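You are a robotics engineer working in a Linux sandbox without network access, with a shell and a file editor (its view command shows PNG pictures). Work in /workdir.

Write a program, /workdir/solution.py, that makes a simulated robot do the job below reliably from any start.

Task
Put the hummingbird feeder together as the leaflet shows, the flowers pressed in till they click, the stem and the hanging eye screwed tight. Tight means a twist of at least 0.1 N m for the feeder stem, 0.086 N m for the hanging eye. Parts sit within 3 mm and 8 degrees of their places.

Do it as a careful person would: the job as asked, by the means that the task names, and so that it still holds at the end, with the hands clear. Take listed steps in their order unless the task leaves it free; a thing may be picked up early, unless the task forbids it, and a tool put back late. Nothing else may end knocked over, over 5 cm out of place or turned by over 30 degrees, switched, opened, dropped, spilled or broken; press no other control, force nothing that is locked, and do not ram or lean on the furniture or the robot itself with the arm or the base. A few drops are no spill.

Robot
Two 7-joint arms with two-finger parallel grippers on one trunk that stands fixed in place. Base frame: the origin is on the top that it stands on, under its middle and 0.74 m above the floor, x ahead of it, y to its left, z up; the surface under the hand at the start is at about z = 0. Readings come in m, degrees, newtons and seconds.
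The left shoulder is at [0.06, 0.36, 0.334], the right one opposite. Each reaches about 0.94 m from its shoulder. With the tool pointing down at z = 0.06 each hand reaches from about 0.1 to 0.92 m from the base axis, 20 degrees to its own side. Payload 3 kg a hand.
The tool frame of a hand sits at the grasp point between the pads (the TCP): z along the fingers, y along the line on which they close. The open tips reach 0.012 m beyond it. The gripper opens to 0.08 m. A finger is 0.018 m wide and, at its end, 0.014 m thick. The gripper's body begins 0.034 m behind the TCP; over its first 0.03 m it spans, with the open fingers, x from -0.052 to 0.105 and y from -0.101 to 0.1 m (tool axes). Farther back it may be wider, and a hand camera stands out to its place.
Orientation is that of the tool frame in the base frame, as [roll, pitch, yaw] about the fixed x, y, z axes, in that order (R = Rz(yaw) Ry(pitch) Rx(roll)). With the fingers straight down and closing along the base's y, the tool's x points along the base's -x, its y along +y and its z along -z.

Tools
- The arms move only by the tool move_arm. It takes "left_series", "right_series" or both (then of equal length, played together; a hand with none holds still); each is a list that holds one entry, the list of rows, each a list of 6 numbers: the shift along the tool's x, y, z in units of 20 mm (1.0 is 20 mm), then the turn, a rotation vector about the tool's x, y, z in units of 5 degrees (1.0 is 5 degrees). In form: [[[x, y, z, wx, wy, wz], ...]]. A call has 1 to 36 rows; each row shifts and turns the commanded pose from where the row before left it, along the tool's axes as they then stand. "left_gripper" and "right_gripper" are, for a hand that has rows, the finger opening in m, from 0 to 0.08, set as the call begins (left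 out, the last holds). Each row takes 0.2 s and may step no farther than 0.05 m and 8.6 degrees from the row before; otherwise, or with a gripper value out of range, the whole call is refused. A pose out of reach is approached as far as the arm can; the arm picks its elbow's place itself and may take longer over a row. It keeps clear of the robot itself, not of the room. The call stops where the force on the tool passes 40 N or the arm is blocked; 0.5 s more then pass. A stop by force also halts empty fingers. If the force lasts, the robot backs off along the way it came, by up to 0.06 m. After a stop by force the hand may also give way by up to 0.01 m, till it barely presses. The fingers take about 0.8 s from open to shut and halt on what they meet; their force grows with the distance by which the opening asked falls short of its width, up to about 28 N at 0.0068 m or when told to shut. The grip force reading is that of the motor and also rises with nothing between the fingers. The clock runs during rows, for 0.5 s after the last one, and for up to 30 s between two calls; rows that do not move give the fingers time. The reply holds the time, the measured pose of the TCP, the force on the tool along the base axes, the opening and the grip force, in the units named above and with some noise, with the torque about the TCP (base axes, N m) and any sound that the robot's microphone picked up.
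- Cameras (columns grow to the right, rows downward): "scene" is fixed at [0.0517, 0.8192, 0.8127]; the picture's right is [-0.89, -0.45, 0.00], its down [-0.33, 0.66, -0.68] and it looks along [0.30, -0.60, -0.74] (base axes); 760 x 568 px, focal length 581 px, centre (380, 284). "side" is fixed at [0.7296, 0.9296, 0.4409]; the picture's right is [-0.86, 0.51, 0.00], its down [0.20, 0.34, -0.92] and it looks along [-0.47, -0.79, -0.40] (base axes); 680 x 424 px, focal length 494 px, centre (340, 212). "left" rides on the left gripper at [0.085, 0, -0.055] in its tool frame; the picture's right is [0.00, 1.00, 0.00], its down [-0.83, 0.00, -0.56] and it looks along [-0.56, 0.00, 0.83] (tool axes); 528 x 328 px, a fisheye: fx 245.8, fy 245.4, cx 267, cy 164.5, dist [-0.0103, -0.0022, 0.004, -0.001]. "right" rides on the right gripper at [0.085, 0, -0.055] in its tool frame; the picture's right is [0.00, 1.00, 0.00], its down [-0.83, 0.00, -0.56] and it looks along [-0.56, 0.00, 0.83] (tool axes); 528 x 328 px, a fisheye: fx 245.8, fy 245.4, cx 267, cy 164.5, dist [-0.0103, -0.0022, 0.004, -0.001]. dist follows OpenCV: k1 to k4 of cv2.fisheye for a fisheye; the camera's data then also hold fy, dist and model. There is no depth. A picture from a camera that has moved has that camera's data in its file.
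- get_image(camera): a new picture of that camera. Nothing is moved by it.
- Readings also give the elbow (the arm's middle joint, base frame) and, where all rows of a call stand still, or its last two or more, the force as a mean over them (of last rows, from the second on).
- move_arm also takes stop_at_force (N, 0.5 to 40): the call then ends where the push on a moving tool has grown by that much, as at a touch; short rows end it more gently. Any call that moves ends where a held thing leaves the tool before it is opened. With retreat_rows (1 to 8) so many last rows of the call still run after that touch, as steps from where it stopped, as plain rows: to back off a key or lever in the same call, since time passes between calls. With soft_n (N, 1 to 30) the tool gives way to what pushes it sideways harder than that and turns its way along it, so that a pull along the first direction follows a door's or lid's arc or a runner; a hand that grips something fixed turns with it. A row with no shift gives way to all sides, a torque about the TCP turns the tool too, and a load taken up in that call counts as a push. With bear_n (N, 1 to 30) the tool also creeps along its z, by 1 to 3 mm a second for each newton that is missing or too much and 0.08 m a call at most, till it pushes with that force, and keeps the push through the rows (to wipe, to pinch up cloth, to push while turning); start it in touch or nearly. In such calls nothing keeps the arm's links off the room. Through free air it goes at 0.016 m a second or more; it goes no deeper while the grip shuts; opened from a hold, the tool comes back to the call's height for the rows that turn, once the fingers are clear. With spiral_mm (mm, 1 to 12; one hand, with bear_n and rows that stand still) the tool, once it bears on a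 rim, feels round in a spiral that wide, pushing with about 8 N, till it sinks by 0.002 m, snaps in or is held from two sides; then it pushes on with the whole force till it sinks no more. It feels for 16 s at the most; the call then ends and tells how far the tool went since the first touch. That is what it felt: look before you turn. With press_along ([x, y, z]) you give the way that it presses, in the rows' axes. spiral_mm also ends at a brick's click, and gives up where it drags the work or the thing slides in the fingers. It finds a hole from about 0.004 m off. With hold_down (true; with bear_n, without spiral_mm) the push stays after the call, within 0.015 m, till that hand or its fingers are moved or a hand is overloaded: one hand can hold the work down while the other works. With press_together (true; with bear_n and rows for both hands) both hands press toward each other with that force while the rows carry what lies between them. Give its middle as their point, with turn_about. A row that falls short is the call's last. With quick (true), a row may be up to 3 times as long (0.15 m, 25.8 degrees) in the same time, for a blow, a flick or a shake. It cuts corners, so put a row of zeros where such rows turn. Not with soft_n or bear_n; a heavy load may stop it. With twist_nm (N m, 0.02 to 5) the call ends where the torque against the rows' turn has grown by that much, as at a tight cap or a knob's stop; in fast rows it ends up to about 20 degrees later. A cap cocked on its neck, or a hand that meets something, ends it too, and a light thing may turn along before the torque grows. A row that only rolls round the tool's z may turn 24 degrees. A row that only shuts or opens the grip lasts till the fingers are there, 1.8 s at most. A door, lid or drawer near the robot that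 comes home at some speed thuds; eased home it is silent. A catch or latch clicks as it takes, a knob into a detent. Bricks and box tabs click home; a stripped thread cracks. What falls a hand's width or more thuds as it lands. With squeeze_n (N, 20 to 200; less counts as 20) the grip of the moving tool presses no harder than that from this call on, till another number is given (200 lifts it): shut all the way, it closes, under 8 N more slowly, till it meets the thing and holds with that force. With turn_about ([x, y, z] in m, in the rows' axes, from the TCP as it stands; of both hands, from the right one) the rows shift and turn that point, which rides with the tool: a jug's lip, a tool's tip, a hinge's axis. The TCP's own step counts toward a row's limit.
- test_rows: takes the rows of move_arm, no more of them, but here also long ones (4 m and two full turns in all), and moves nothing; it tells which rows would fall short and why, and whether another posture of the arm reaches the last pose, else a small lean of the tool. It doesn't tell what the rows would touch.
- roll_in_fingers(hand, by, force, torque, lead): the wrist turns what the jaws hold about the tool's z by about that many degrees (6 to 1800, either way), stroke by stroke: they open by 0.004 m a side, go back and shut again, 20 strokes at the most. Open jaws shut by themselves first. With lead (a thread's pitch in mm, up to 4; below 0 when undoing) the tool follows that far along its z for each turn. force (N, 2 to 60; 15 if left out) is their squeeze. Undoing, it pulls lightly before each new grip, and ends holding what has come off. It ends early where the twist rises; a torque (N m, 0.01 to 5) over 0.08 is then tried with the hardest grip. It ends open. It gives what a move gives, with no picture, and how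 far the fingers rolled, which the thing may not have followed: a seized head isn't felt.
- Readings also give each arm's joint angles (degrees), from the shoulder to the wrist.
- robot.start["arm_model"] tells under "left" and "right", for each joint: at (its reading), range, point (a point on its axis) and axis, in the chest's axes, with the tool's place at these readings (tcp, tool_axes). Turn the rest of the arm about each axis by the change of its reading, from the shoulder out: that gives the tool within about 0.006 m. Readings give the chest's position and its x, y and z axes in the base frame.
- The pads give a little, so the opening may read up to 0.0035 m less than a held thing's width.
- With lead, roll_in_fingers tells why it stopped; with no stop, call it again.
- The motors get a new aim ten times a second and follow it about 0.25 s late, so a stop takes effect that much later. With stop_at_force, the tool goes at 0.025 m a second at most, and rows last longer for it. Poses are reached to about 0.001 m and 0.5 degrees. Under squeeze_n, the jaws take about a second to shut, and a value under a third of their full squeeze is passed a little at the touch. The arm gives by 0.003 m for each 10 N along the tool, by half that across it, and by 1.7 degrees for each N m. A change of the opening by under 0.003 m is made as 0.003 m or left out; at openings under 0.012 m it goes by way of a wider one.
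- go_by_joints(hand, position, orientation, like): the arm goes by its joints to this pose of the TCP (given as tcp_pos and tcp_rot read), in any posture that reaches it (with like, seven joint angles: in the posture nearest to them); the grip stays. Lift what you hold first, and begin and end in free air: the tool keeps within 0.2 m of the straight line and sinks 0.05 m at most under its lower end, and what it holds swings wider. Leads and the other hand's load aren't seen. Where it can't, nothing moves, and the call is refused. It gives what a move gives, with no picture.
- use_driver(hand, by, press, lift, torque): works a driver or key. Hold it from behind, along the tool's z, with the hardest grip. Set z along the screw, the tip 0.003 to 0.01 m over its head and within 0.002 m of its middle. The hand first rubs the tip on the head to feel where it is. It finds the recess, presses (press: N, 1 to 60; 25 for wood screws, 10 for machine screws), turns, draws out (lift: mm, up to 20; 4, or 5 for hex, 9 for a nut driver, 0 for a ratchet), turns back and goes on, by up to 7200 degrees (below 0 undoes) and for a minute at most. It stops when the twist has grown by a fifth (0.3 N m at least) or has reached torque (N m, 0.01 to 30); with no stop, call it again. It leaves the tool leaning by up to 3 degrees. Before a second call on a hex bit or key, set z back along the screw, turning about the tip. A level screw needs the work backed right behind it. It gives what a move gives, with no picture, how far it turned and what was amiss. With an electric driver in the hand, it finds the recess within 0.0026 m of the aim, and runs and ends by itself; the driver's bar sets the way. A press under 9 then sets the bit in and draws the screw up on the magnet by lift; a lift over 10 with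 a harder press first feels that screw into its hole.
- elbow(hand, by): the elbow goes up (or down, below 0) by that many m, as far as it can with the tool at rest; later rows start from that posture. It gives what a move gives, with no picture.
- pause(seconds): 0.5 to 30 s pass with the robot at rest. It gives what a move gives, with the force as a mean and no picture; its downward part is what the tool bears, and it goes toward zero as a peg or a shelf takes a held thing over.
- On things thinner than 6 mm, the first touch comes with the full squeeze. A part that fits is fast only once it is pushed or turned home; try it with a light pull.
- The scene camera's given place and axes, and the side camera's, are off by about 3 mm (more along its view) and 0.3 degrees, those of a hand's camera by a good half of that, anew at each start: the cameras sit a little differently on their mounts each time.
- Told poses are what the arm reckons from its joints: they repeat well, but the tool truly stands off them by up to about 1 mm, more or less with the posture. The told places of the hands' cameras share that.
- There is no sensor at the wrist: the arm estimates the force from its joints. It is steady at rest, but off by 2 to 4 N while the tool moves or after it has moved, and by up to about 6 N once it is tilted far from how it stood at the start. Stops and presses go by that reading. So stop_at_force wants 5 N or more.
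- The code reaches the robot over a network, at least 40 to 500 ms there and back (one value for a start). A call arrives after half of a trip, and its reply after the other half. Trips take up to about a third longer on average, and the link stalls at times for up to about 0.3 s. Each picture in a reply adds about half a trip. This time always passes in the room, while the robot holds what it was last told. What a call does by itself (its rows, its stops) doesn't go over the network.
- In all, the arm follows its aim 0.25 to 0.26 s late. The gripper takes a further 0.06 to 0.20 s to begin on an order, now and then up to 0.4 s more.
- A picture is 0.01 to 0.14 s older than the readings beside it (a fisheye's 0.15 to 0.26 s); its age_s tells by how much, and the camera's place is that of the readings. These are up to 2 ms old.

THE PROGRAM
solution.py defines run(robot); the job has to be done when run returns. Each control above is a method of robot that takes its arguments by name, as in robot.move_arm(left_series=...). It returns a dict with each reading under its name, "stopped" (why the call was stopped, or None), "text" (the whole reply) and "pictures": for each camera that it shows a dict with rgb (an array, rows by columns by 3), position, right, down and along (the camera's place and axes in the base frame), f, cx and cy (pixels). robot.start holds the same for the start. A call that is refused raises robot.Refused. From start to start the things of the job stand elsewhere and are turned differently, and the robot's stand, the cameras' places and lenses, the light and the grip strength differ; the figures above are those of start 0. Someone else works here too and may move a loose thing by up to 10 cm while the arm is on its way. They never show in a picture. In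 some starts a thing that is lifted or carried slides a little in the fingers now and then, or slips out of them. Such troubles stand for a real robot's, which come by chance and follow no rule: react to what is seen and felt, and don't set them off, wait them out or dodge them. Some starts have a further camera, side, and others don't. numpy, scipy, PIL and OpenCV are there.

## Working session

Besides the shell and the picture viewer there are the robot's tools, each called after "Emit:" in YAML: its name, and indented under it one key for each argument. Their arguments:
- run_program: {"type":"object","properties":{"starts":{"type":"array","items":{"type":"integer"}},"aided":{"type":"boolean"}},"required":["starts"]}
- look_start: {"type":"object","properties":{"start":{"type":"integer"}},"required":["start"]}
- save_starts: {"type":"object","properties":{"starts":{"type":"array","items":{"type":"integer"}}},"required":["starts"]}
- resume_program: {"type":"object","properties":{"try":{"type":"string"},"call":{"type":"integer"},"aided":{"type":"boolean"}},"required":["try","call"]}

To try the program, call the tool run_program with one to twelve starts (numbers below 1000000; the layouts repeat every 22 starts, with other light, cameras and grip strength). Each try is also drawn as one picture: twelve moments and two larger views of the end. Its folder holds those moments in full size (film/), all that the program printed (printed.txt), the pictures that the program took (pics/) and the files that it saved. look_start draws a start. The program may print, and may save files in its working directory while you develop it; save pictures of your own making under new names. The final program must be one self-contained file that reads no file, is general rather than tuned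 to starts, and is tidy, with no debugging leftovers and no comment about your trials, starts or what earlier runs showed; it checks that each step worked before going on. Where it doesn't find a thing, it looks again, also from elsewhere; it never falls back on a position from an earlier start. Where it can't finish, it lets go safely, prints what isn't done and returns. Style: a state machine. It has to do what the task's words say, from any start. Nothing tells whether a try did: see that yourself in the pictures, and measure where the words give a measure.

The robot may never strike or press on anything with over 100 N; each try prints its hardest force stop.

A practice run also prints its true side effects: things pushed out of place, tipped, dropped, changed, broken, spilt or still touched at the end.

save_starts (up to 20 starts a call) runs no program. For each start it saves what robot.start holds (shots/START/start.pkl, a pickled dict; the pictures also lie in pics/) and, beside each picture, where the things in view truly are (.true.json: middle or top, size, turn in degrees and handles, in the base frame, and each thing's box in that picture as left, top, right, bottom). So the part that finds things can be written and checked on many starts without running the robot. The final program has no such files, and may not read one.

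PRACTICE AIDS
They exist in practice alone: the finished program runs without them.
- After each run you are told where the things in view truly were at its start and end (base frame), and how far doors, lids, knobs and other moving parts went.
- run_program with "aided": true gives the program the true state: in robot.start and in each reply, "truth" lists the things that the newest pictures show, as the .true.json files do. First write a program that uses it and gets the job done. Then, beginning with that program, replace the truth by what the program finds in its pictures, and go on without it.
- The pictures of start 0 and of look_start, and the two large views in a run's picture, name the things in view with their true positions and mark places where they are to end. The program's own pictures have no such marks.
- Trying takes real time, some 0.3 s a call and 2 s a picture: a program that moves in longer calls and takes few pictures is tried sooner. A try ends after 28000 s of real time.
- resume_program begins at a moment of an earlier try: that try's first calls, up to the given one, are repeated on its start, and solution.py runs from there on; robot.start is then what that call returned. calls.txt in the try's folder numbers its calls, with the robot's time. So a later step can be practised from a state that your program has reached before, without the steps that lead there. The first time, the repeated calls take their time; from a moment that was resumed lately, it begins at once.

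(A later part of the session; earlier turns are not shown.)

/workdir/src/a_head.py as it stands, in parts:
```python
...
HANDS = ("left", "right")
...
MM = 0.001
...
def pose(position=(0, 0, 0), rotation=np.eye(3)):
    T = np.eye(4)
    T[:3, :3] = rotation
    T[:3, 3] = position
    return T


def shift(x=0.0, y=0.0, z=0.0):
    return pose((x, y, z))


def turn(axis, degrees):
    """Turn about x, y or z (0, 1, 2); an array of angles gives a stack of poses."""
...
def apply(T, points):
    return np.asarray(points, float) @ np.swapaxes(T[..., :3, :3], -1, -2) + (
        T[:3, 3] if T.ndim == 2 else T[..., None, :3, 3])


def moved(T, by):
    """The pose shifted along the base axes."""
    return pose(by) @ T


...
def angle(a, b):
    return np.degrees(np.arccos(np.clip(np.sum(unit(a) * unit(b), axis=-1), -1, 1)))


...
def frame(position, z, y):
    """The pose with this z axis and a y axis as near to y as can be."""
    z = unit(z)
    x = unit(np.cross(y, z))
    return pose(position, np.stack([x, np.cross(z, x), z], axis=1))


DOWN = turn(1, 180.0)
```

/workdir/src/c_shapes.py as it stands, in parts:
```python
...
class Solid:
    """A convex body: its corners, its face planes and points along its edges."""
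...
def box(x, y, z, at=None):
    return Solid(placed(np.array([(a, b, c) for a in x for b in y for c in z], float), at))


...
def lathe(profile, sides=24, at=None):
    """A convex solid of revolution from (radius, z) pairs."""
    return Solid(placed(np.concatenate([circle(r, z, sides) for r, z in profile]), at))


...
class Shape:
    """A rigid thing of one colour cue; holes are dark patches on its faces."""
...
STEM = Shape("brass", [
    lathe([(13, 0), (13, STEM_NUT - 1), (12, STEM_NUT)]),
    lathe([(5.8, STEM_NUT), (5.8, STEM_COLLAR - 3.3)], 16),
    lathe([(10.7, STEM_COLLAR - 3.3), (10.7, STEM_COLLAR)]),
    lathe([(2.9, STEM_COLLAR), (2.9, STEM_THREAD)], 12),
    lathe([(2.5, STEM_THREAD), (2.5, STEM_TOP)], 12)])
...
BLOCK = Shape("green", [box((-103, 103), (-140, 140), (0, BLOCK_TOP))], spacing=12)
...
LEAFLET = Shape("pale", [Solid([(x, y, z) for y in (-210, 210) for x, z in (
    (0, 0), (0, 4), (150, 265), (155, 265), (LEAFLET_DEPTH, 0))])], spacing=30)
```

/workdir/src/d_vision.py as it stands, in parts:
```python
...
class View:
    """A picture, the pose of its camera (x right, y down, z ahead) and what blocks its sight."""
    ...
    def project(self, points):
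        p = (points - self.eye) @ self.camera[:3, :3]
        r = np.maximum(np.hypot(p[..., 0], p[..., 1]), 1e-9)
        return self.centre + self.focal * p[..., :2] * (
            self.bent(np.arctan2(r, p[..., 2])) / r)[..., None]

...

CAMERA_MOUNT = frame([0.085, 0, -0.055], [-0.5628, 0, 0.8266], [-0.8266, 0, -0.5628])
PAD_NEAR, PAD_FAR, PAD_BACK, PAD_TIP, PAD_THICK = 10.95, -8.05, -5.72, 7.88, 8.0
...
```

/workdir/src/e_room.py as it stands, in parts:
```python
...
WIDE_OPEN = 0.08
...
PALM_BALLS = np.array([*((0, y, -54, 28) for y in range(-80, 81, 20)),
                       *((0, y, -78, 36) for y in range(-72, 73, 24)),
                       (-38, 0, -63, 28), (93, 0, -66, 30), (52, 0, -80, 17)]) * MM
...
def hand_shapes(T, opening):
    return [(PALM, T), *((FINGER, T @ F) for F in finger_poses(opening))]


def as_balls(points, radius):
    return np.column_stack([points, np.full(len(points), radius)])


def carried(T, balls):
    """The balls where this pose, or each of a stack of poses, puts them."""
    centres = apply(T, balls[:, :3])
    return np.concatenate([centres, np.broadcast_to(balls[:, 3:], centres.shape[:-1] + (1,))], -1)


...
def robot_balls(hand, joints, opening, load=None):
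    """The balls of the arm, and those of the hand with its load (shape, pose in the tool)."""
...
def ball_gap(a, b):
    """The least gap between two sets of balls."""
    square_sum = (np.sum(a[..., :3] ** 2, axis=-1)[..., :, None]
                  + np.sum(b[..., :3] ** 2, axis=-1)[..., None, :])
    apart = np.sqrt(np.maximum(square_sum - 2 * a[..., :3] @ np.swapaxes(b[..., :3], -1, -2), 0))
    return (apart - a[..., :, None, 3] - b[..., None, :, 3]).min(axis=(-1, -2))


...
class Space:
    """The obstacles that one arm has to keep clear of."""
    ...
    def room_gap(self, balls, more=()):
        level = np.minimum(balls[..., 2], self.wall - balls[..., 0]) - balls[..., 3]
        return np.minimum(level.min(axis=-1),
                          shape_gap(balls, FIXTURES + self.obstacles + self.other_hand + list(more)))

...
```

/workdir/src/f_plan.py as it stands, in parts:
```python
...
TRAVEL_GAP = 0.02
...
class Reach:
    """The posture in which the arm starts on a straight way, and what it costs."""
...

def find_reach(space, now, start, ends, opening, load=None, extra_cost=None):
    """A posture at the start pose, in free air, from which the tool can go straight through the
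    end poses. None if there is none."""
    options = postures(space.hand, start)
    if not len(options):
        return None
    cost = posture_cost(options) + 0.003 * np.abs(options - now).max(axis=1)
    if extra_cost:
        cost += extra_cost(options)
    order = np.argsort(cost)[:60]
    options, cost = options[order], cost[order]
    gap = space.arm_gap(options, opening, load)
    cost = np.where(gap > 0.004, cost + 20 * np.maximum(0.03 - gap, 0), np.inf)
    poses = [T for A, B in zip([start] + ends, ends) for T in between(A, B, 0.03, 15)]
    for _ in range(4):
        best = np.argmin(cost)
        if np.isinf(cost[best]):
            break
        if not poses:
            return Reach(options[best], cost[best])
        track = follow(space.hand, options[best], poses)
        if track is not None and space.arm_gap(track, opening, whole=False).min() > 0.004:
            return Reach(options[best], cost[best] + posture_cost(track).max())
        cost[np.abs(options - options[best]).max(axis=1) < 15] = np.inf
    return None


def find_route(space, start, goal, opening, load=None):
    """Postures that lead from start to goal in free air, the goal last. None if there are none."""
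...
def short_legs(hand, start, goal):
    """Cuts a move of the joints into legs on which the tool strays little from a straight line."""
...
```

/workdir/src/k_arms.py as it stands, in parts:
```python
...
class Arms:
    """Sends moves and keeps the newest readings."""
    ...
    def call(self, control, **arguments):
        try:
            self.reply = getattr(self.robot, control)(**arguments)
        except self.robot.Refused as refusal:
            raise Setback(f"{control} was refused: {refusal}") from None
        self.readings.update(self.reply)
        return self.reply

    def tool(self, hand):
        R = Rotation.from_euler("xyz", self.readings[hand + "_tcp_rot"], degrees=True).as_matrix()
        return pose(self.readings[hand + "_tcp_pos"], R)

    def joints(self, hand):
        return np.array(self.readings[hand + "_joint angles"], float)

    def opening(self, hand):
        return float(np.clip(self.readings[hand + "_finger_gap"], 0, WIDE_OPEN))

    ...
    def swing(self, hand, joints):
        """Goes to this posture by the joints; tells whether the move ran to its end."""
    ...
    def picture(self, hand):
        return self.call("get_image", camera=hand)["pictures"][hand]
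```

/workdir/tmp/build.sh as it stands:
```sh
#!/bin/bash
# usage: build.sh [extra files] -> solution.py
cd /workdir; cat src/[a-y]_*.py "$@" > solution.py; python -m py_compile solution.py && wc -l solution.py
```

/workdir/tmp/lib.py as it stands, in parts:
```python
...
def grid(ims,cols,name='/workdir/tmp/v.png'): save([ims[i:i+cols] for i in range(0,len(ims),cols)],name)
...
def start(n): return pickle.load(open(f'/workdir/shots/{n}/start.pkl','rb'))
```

View /workdir/tmp/v.png

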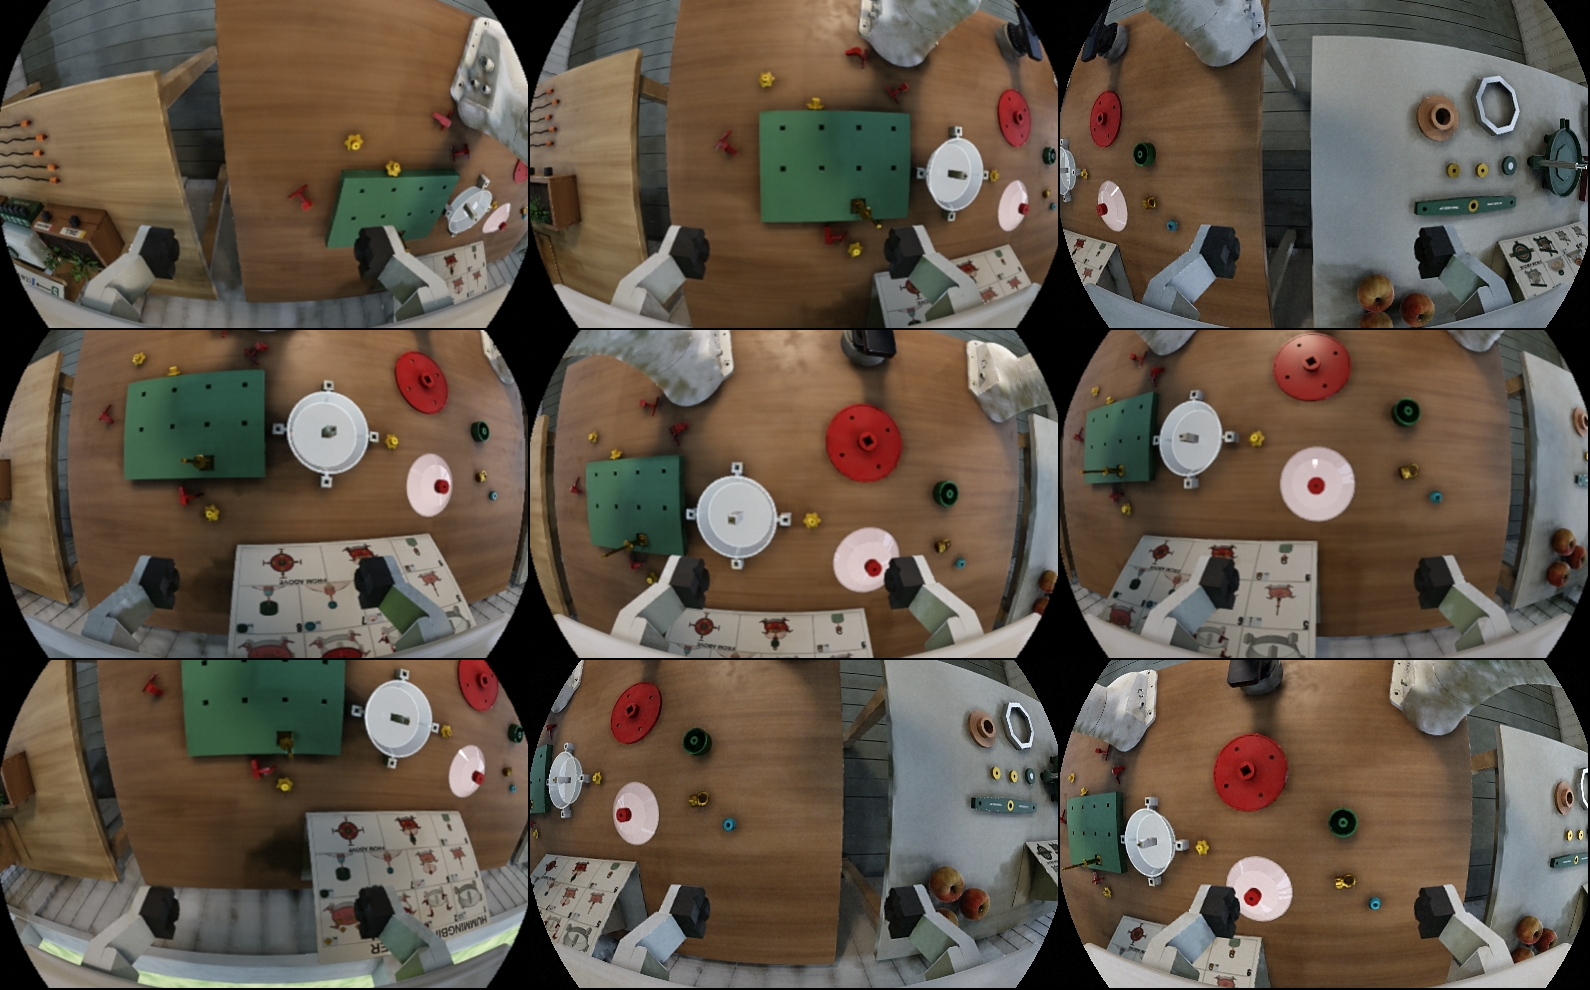

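```bash
cd /workdir; cat >> src/f_plan.py <<'E'


def viewing_pose(point, distance, yaw, slant):
    """The tool pose whose camera sees the point from that far, on a line that leans from the
    vertical by slant and runs along yaw. The tool stays nearer to upright than that line."""
    off_centre = np.clip(0.5 * (slant - CAMERA_SLANT), -14, 14)
    R = turn(2, yaw) @ turn(1, CAMERA_SLANT + off_centre - slant) @ DOWN
    line = (turn(2, yaw) @ turn(1, -slant))[:3, 2]
    return moved(R, point + distance * line - apply(R, CAMERA_MOUNT[:3, 3]))


def find_view(space, now, point, choices, load=None, opening=WIDE_OPEN, penalty=None, bare=0.03):
    """A posture from which the camera has a free line of sight to within bare of the point.
    The choices are (distance, slant, cost); penalty rates the camera's place."""
    options = []
    for distance, slant, cost in choices:
        for yaw in range(0, 360, 20):
            T = viewing_pose(point, distance, yaw, slant)
            eye = apply(T, CAMERA_MOUNT[:3, 3])
            options.append((cost + (penalty(eye) if penalty else 0), T, eye, distance))
    best = None
    for cost, T, eye, distance in sorted(options, key=lambda option: option[0]):
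        if np.isinf(cost) or (best and cost + 0.3 > best.cost):
            break
        sight = as_balls(np.linspace(eye, point + (eye - point) * bare / distance, 30), 4 * MM)
        if min(space.room_gap(sight), ball_gap(sight, space.other_arm)) < 0:
            continue
        if space.room_gap(carried(T, PALM_BALLS)) < TRAVEL_GAP:
            continue
        reach = find_reach(space, now, T, [], opening, load, least=0.015)
        if reach and (best is None or reach.cost + cost < best.cost):
            best = Reach(reach.joints, reach.cost + cost)
    return best
E
python - <<'E'
s=open('/workdir/src/f_plan.py').read()
s=s.replace("opening, load=None, extra_cost=None):","opening, load=None, extra_cost=None, least=0.004):").replace("np.where(gap > 0.004, cost","np.where(gap > least, cost")
open('/workdir/src/f_plan.py','w').write(s)
s=open('/workdir/src/d_vision.py').read()
s=s.replace("CAMERA_MOUNT = frame([0.085, 0, -0.055], [-0.5628, 0, 0.8266], [-0.8266, 0, -0.5628])","CAMERA_SLANT = 34.25\nCAMERA_MOUNT = shift(0.085, 0, -0.055) @ turn(1, -CAMERA_SLANT) @ turn(2, 90)")
open('/workdir/src/d_vision.py','w').write(s)
exec(open('/workdir/tmp/lib.py').read())
print(CAMERA_MOUNT-frame([0.085, 0, -0.055], [-0.5628, 0, 0.8266], [-0.8266, 0, -0.5628]))
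T=viewing_pose(np.array([.4,0,0]),.2,0,34.25); print(T)
T=viewing_pose(np.array([.4,0,0]),.2,0,60); print(T, T@CAMERA_MOUNT)
E
cat > tmp/x_collect.py <<'E'
import pickle,time
UNKNOWN=[(Shape("pale",[box((130,800),(-900,900),(0,160)),Solid([(x,y,z) for y in(-900,900) for x,z in((520,0),(640,270),(800,270),(800,0))])],spacing=200),np.eye(4))]
def other(h): return HANDS[h=='left']
LUMP=Shape('red',[lathe([(32,0),(32,40)],10)],spacing=20)
def run(robot):
    a=Arms(robot); shots=[]; truth={}; obst=list(UNKNOWN); log=[]
    def space(h):
        o=other(h)
        return Space(h,obst,0.76,robot_balls(o,a.joints(o),a.opening(o))[0],hand_shapes(a.tool(o),a.opening(o)))
    def note(r):
        for t in r.get('truth') or []: truth[t['name'],tuple(np.round(t['centre'],2))]=t
    def snap(h,tag,pic=None):
        if pic is None:
            if tag!='survey': a.call('pause',seconds=0.5)
            pic=a.picture(h); note(a.reply)
        shots.append(dict(pic=pic,hand=h,tag=tag,pose={k:a.tool(k) for k in HANDS},q={k:a.joints(k) for k in HANDS},gap={k:a.opening(k) for k in HANDS},mount=a.mount[h],truth=a.reply.get('truth')))
    def goto(h,r,tag=''):
        if r is None: log.append(f'no reach {h} {tag}'); return False
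        route=find_route(space(h),a.joints(h),r.joints,0.08)
        if route is None: log.append(f'no route {h} {tag}'); return False
        try:
            for q in route:
                for leg in short_legs(h,a.joints(h),q):
                    if not a.swing(h,leg): log.append(f'stopped {h} {tag} {a.reply["stopped"]}'); return False
        except Setback as e: log.append(f'{e} {a.joints(h).round()} {leg.round()}'); return False
        if np.abs(a.joints(h)-r.joints).max()>5: log.append(f'other posture {a.joints(h).round()} {r.joints.round()}')
        return True
    note(robot.start)
    for h in HANDS: snap(h,'start',robot.start['pictures'][h])
    for h in HANDS:
        T=a.tool(h); a.line(h,moved(T,[0,0,0.4-T[2,3]]))
    def cam(x,y,pitch): return pose([x,y,0.46])@turn(1,CAMERA_SLANT-pitch)@DOWN@pose(-CAMERA_MOUNT[:3,3])
    park={}
    for h,x,y,p in [('right',.3,-.58,4),('left',.3,.58,4),('right',.42,-.36,6),('right',.28,-.12,4),('right',.3,-.58,4),('left',.42,.36,6),('left',.28,.12,4),('left',.42,0,6),('left',.3,.58,4)]:
        r=find_reach(space(h),a.joints(h),cam(x,y,p),[],0.08)
        if goto(h,r) and not(abs(y)>.5 and h in park): snap(h,'survey')
        park.setdefault(h,r)
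    obst.clear(); things=list(truth.values())
    for t in things:
        n=t['name'].split()[-1]; T=pose([*t['centre'][:2],0])@turn(2,t['yaw'])
        if n=='leaflet': obst.append((LEAFLET,T@turn(2,90)@shift(-0.0965)))
        elif n=='block': obst.append((BLOCK,T@turn(2,90)))
        elif n=='stem': obst.append((STEM,T@shift(z=0.006))); obst.append((BLOCK,T@turn(2,90)@shift(-.073,-.037)))
        elif n in('basin','cover','guard','moat','bead'): obst.append((globals()[n.upper()],T))
    rs=np.random.default_rng(int(things[0]['centre'][0]*1e4))
    for h in HANDS:
        for t in sorted(things,key=lambda t:t['centre'][1]):
            n=t['name'].split()[-1]; c=np.array(t['centre'])
            if n in('leaflet','block') or (c[1]>0)!=(h=='left'): continue
            eye=None
            for k,ch in enumerate([[(0.2,5,0),(0.24,5,.3),(0.22,20,.5)],[(0.15,34,0),(0.17,20,.3),(0.17,50,.3),(.22,34,.6)]]):
                if n in('cover','guard','basin','stem'): ch=[(d+0.06,s,c_) for d,s,c_ in ch]
                if k==0 and n in('guard','bead','moat','stem'): continue
                r=find_view(space(h),a.joints(h),c,ch,penalty=lambda e:rs.random()*0.6+(0 if eye is None else 0.05*max(0,30-angle(e-c,eye-c))),bare=0.05 if n!='stem' else 0.09)
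                if goto(h,r,n): snap(h,(n,c,k)); eye=apply(a.tool(h),CAMERA_MOUNT[:3,3])
        goto(h,park[h])
    pickle.dump(dict(shots=shots,truth=things),open('shots.pkl','wb'))
    print(len(shots),'cpu %.0f'%time.process_time(),log)
E
tmp/build.sh tmp/x_collect.py
```

```text
[[ 0.  0. -0.  0.]
 [ 0.  0.  0.  0.]
 [ 0. -0. -0.  0.]
 [ 0.  0.  0.  0.]]
[[-1.     0.     0.     0.372]
 [ 0.     1.     0.     0.   ]
 [-0.     0.    -1.     0.11 ]
 [ 0.     0.     0.     1.   ]]
[[-0.975  0.     0.223  0.322]
 [ 0.     1.     0.     0.   ]
 [-0.223  0.    -0.975  0.065]
 [ 0.     0.     0.     1.   ]] [[-0.     0.68   0.733  0.227]
 [ 1.     0.     0.     0.   ]
 [-0.     0.733 -0.68   0.1  ]
 [ 0.     0.     0.     1.   ]]
1039 solution.py
```

Emit:
run_program:
  starts: [0,3,6,12]
  aided: true

```text
start 0: the program ran to its end; ended at 151 s after 102 calls; force stops 0; side effects: none; picture: runs/008_start0/film.png
truly, at the start (base frame, m): feeder basin middle [0.214, 0.117, 0.032], turned -170.0 degrees; feeder cover middle [0.22, 0.371, 0.011], turned -176.0 degrees; perch middle [0.338, -0.113, 0.026], turned -90.0 degrees; perch middle [0.484, -0.134, 0.009], turned -71.0 degrees; perch middle [0.408, -0.377, 0.009], turned -153.0 degrees; perch middle [0.342, -0.37, 0.014], turned 53.0 degrees; rain guard middle [0.411, 0.348, 0.024], turned -76.0 degrees; bead middle [0.464, 0.543, 0.009], turned 73.0 degrees; ant moat middle [0.287, 0.542, 0.015], turned -139.0 degrees; feeding flower middle [0.447, 0.06, 0.012], turned 130.0 degrees; feeding flower middle [0.176, -0.184, 0.012], turned 155.0 degrees; feeding flower middle [0.169, -0.317, 0.012], turned -168.0 degrees; feeding flower middle [0.424, -0.007, 0.012], turned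 -10.0 degrees; feeder stem middle [0.408, -0.168, 0.081], turned -90.0 degrees; hanging eye middle [0.567, 0.463, 0.012], turned 135.0 degrees; leaflet middle [0.631, 0.032, 0.133], turned -91.0 degrees
truly, at the end (base frame, m): feeder basin middle [0.214, 0.117, 0.032], turned -170.0 degrees; feeder cover middle [0.22, 0.371, 0.011], turned -176.0 degrees; perch middle [0.338, -0.113, 0.026], turned -90.0 degrees; perch middle [0.484, -0.134, 0.009], turned -71.0 degrees; perch middle [0.408, -0.377, 0.009], turned -153.0 degrees; perch middle [0.342, -0.37, 0.014], turned 53.0 degrees; rain guard middle [0.411, 0.348, 0.024], turned -76.0 degrees; bead middle [0.464, 0.543, 0.009], turned 73.0 degrees; ant moat middle [0.287, 0.542, 0.015], turned -139.0 degrees; feeding flower middle [0.447, 0.06, 0.012], turned 130.0 degrees; feeding flower middle [0.176, -0.184, 0.012], turned 155.0 degrees; feeding flower middle [0.169, -0.317, 0.012], turned -168.0 degrees; feeding flower middle [0.424, -0.007, 0.012], turned -10.0 degrees; feeder stem middle [0.408, -0.168, 0.081], turned -90.0 degrees; hanging eye middle [0.567, 0.463, 0.012], turned 135.0 degrees
32 cpu 4 ['other posture [  -6.    5.    3.  146.    4.   37. -166.] [ -12.    5.    9.  146.    3.   37. -165.]', 'no reach left cover', 'other posture [ 16.   1. -12. 150. -13.  42. -25.] [ 26.   1. -21. 150. -12.  42. -25.]', 'other posture [   4.    1.   -6.  165.   -1.   22. -181.] [  -9.    1.    7.  165.   -1.   22. -181.]', 'no reach right flower', 'go_by_joints was refused: it found no way there; nothing moved [   4.    1.   -6.  165.   -1.   22. -181.] [  38.    8.  -42.  166. -155.  -17.   -9.]', 'other posture [ 84.   8.   4. 162. 149. -15. -42.] [ 88.   8.  -2. 161. 151. -15. -45.]', 'other posture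 [ 82.   3. -33. 145.  -9.  47. -25.] [ 88.   3. -39. 145.  -9.  47. -25.]', 'other posture [ 42.   2.  -1. 161.  -0.  16. -58.] [ 32.   2.   9. 161.  -2.  17. -57.]']

start 3: the program ran to its end; ended at 201 s after 103 calls; force stops 0; side effects: none; picture: runs/008_start3/film.png
truly, at the start (base frame, m): feeder basin middle [0.329, 0.118, 0.032], turned 5.0 degrees; feeder cover middle [0.312, 0.381, 0.011], turned -158.0 degrees; perch middle [0.498, 0.114, 0.009], turned 7.0 degrees; perch middle [0.316, -0.401, 0.009], turned -80.0 degrees; perch middle [0.118, -0.16, 0.009], turned -86.0 degrees; perch middle [0.402, -0.345, 0.014], turned 152.0 degrees; rain guard middle [0.557, 0.44, 0.024], turned -86.0 degrees; bead middle [0.303, 0.633, 0.009], turned -153.0 degrees; ant moat middle [0.409, 0.634, 0.015], turned 91.0 degrees; feeding flower middle [0.466, -0.039, 0.014], turned 21.0 degrees; feeding flower middle [0.342, -0.325, 0.012], turned -81.0 degrees; feeding flower middle [0.472, -0.109, 0.012], turned 159.0 degrees; feeding flower middle [0.232, -0.256, 0.012], turned -46.0 degrees; feeder stem middle [0.425, -0.115, 0.081], turned -91.0 degrees; hanging eye middle [0.505, 0.563, 0.012], turned -30.0 degrees; leaflet middle [0.674, 0.11, 0.133], turned -90.0 degrees
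truly, at the end (base frame, m): feeder basin middle [0.329, 0.118, 0.032], turned 5.0 degrees; feeder cover middle [0.312, 0.381, 0.011], turned -158.0 degrees; perch middle [0.498, 0.114, 0.009], turned 7.0 degrees; perch middle [0.316, -0.401, 0.009], turned -80.0 degrees; perch middle [0.118, -0.16, 0.009], turned -86.0 degrees; perch middle [0.402, -0.345, 0.014], turned 152.0 degrees; rain guard middle [0.557, 0.44, 0.024], turned -86.0 degrees; bead middle [0.303, 0.633, 0.009], turned -153.0 degrees; ant moat middle [0.409, 0.634, 0.015], turned 91.0 degrees; feeding flower middle [0.466, -0.039, 0.014], turned 21.0 degrees; feeding flower middle [0.342, -0.325, 0.012], turned -81.0 degrees; feeding flower middle [0.472, -0.109, 0.012], turned 159.0 degrees; feeding flower middle [0.232, -0.256, 0.012], turned -46.0 degrees; feeder stem middle [0.425, -0.115, 0.081], turned -91.0 degrees; hanging eye middle [0.505, 0.563, 0.012], turned -30.0 degrees
34 cpu 4 ['other posture [   6.   -1.  -16.  169.    3.   20. -173.] [  20.   -1.  -31.  169.    2.   20. -173.]', 'other posture [ 12.  -3.  -0. 154. -18.  40. -33.] [ 19.  -3.  -6. 154. -18.  41. -33.]', 'go_by_joints was refused: it found no way there; nothing moved [ 18. -27.  36. 166. 106.  30. -41.] [ 71.   6.  -6. 164. 149. -13. -45.]']

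start 6: the program ran to its end; ended at 163 s after 101 calls; force stops 0; side effects: none; picture: runs/008_start6/film.png
truly, at the start (base frame, m): feeder basin middle [0.292, 0.135, 0.032], turned 106.0 degrees; feeder cover middle [0.475, 0.651, 0.011], turned 29.0 degrees; perch middle [0.491, 0.127, 0.009], turned 127.0 degrees; perch middle [0.528, -0.177, 0.009], turned -3.0 degrees; perch middle [0.097, -0.208, 0.009], turned 57.0 degrees; perch middle [0.369, -0.29, 0.025], turned 78.0 degrees; rain guard middle [0.385, 0.403, 0.024], turned -69.0 degrees; bead middle [0.689, 0.419, 0.009], turned 174.0 degrees; ant moat middle [0.21, 0.561, 0.015], turned 123.0 degrees; feeding flower middle [0.177, -0.191, 0.012], turned 57.0 degrees; feeding flower middle [0.212, -0.077, 0.012], turned 99.0 degrees; feeding flower middle [0.166, -0.074, 0.012], turned 86.0 degrees; feeding flower middle [0.217, -0.117, 0.012], turned -42.0 degrees; feeder stem middle [0.408, -0.118, 0.081], turned -90.0 degrees; hanging eye middle [0.493, 0.273, 0.012], turned 70.0 degrees; leaflet middle [0.657, 0.072, 0.133], turned -87.0 degrees
truly, at the end (base frame, m): feeder basin middle [0.292, 0.135, 0.032], turned 106.0 degrees; feeder cover middle [0.475, 0.651, 0.011], turned 29.0 degrees; perch middle [0.491, 0.127, 0.009], turned 127.0 degrees; perch middle [0.528, -0.177, 0.009], turned -3.0 degrees; perch middle [0.097, -0.208, 0.009], turned 57.0 degrees; perch middle [0.369, -0.29, 0.025], turned 78.0 degrees; rain guard middle [0.385, 0.403, 0.024], turned -69.0 degrees; bead middle [0.689, 0.419, 0.009], turned 174.0 degrees; ant moat middle [0.21, 0.561, 0.015], turned 123.0 degrees; feeding flower middle [0.177, -0.191, 0.012], turned 57.0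 degrees; feeding flower middle [0.212, -0.077, 0.012], turned 99.0 degrees; feeding flower middle [0.166, -0.074, 0.012], turned 86.0 degrees; feeding flower middle [0.217, -0.117, 0.012], turned -42.0 degrees; feeder stem middle [0.408, -0.118, 0.081], turned -90.0 degrees; hanging eye middle [0.493, 0.273, 0.012], turned 70.0 degrees
32 cpu 4 ['go_by_joints was refused: it found no way there; nothing moved [  5. -13. -45. 140. -38.  48. -84.] [  24.  -51.  -95.  164.  -76.   57. -141.]', 'other posture [  15.    2.   -1.  159.   -2.   26. -185.] [  20.    2.   -6.  159.   -1.   26. -185.]', 'no reach right perch', 'go_by_joints was refused: it found no way there; nothing moved [ 32. -12.  -3. 154. -78.  30. -83.] [  54.    7.   -9.  164. -154.  -16.   19.]', 'other posture [  66.    2.   -6.  164.   -6.   22. -194.] [  55.    2.    5.  164.   -8.   22. -193.]', 'other posture [ 65.  -6.   7. 158. -17.  39. -34.] [ 72.  -6.   0. 158. -18.  39. -33.]', 'other posture [ 73.  -3.  -1. 154.  -3.  44.  -6.] [ 83.  -3. -11. 154.  -4.  44.  -5.]', 'other posture [  65.    4.    3.  161.    2.   23. -174.] [  58.    4.   10.  161.    1.   23. -173.]']

start 12: the program ran to its end; ended at 206 s after 116 calls; force stops 0; side effects: none; picture: runs/008_start12/film.png
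truly, at the start (base frame, m): feeder basin middle [0.353, -0.25, 0.032], turned -2.0 degrees; feeder cover middle [0.213, -0.01, 0.011], turned 29.0 degrees; perch middle [0.466, -0.508, 0.014], turned 101.0 degrees; perch middle [0.295, -0.709, 0.009], turned -135.0 degrees; perch middle [0.119, -0.461, 0.009], turned 75.0 degrees; perch middle [0.185, -0.377, 0.009], turned -54.0 degrees; rain guard middle [0.448, 0.003, 0.024], turned -87.0 degrees; bead middle [0.471, 0.235, 0.009], turned 145.0 degrees; ant moat middle [0.31, 0.169, 0.015], turned -127.0 degrees; feeding flower middle [0.361, -0.112, 0.012], turned -118.0 degrees; feeding flower middle [0.502, -0.465, 0.012], turned 73.0 degrees; feeding flower middle [0.223, -0.545, 0.014], turned -122.0 degrees; feeding flower middle [0.172, -0.636, 0.012], turned -114.0 degrees; feeder stem middle [0.408, -0.468, 0.081], turned -90.0 degrees; hanging eye middle [0.422, 0.177, 0.012], turned -166.0 degrees; leaflet middle [0.657, -0.205, 0.133], turned -89.0 degrees
truly, at the end (base frame, m): feeder basin middle [0.353, -0.25, 0.032], turned -2.0 degrees; feeder cover middle [0.213, -0.01, 0.011], turned 29.0 degrees; perch middle [0.466, -0.508, 0.014], turned 101.0 degrees; perch middle [0.295, -0.709, 0.009], turned -135.0 degrees; perch middle [0.119, -0.461, 0.009], turned 75.0 degrees; perch middle [0.185, -0.377, 0.009], turned -54.0 degrees; rain guard middle [0.448, 0.003, 0.024], turned -87.0 degrees; bead middle [0.471, 0.235, 0.009], turned 145.0 degrees; ant moat middle [0.31, 0.169, 0.015], turned -127.0 degrees; feeding flower middle [0.361, -0.112, 0.012], turned -118.0 degrees; feeding flower middle [0.502, -0.465, 0.012], turned 73.0 degrees; feeding flower middle [0.223, -0.545, 0.014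], turned -122.0 degrees; feeding flower middle [0.172, -0.636, 0.012], turned -114.0 degrees; feeder stem middle [0.408, -0.468, 0.081], turned -90.0 degrees; hanging eye middle [0.422, 0.177, 0.012], turned -166.0 degrees; drying block middle [0.335, -0.505, 0.013], turned -90.0 degrees
35 cpu 4 ['other posture [ -55.    3.  -12.  162.   -0.   23. -186.] [ -64.    3.   -3.  162.   -2.   23. -185.]', 'no reach right perch', 'other posture [-61.   8.  24. 165. 161. -16.   2.] [-68.   8.  32. 166. 157. -16.   7.]', 'no reach right perch', 'other posture [  30.   -3.  -18.  155.    5.   35. -153.] [  35.   -3.  -24.  155.    5.   35. -153.]', 'other posture [  52.   -2.   10.  157.   -0.   24. -118.] [  76.   -2.  -14.  157.   -1.   24. -117.]']
```

```bash
cd /workdir; ls src runs; ls -la --time-style=full-iso runs/008_start*/shots.pkl runs/008_start0/solution.py
```

```text
runs:
003_start4
004_start0
005_start0
006_start17
007_start0
007_start12
008_start0
008_start12
008_start3
008_start6

src:
a_head.py
b_kin.py
c_shapes.py
d_vision.py
e_room.py
f_plan.py
k_arms.py
-rw-r--r-- 1 agent agent 16729867 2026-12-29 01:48:06.292236976 +0000 runs/008_start0/shots.pkl
-rw-r--r-- 1 agent agent    48379 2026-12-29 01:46:37.248179230 +0000 runs/008_start0/solution.py
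-rw-r--r-- 1 agent agent 18299469 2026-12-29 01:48:31.696238191 +0000 runs/008_start12/shots.pkl
-rw-r--r-- 1 agent agent 17775824 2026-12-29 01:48:25.908237914 +0000 runs/008_start3/shots.pkl
-rw-r--r-- 1 agent agent 16730521 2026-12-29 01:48:10.816237193 +0000 runs/008_start6/shots.pkl
```

```bash
cd /workdir; cat >> tmp/lib.py <<'E'
def data(name): 
    D=pickle.load(open(f'/workdir/runs/{name}/shots.pkl','rb')); return D
E
cat > tmp/t6.py <<'E'
exec(open('tmp/lib.py').read())
ims=[]
for n in (0,3,6,12):
    D=data(f'008_start{n}')
    for s in D['shots']:
        if isinstance(s['tag'],tuple) and s['tag'][0] in('perch','flower','eye'):
            v=View(s['pic'],s['pose'][s['hand']]@s['mount']); c=v.project(s['tag'][1]); h=0.036*246/np.linalg.norm(v.eye-s['tag'][1])
            k=64/h; M=np.array([[k,0,64-k*c[0]],[0,k,64-k*c[1]]])
            ims.append(cv2.warpAffine(v.rgb.astype(np.uint8),M,(128,128),flags=cv2.INTER_CUBIC))
grid(ims,12)
E
python tmp/t6.py
```

```text
(no output)
```

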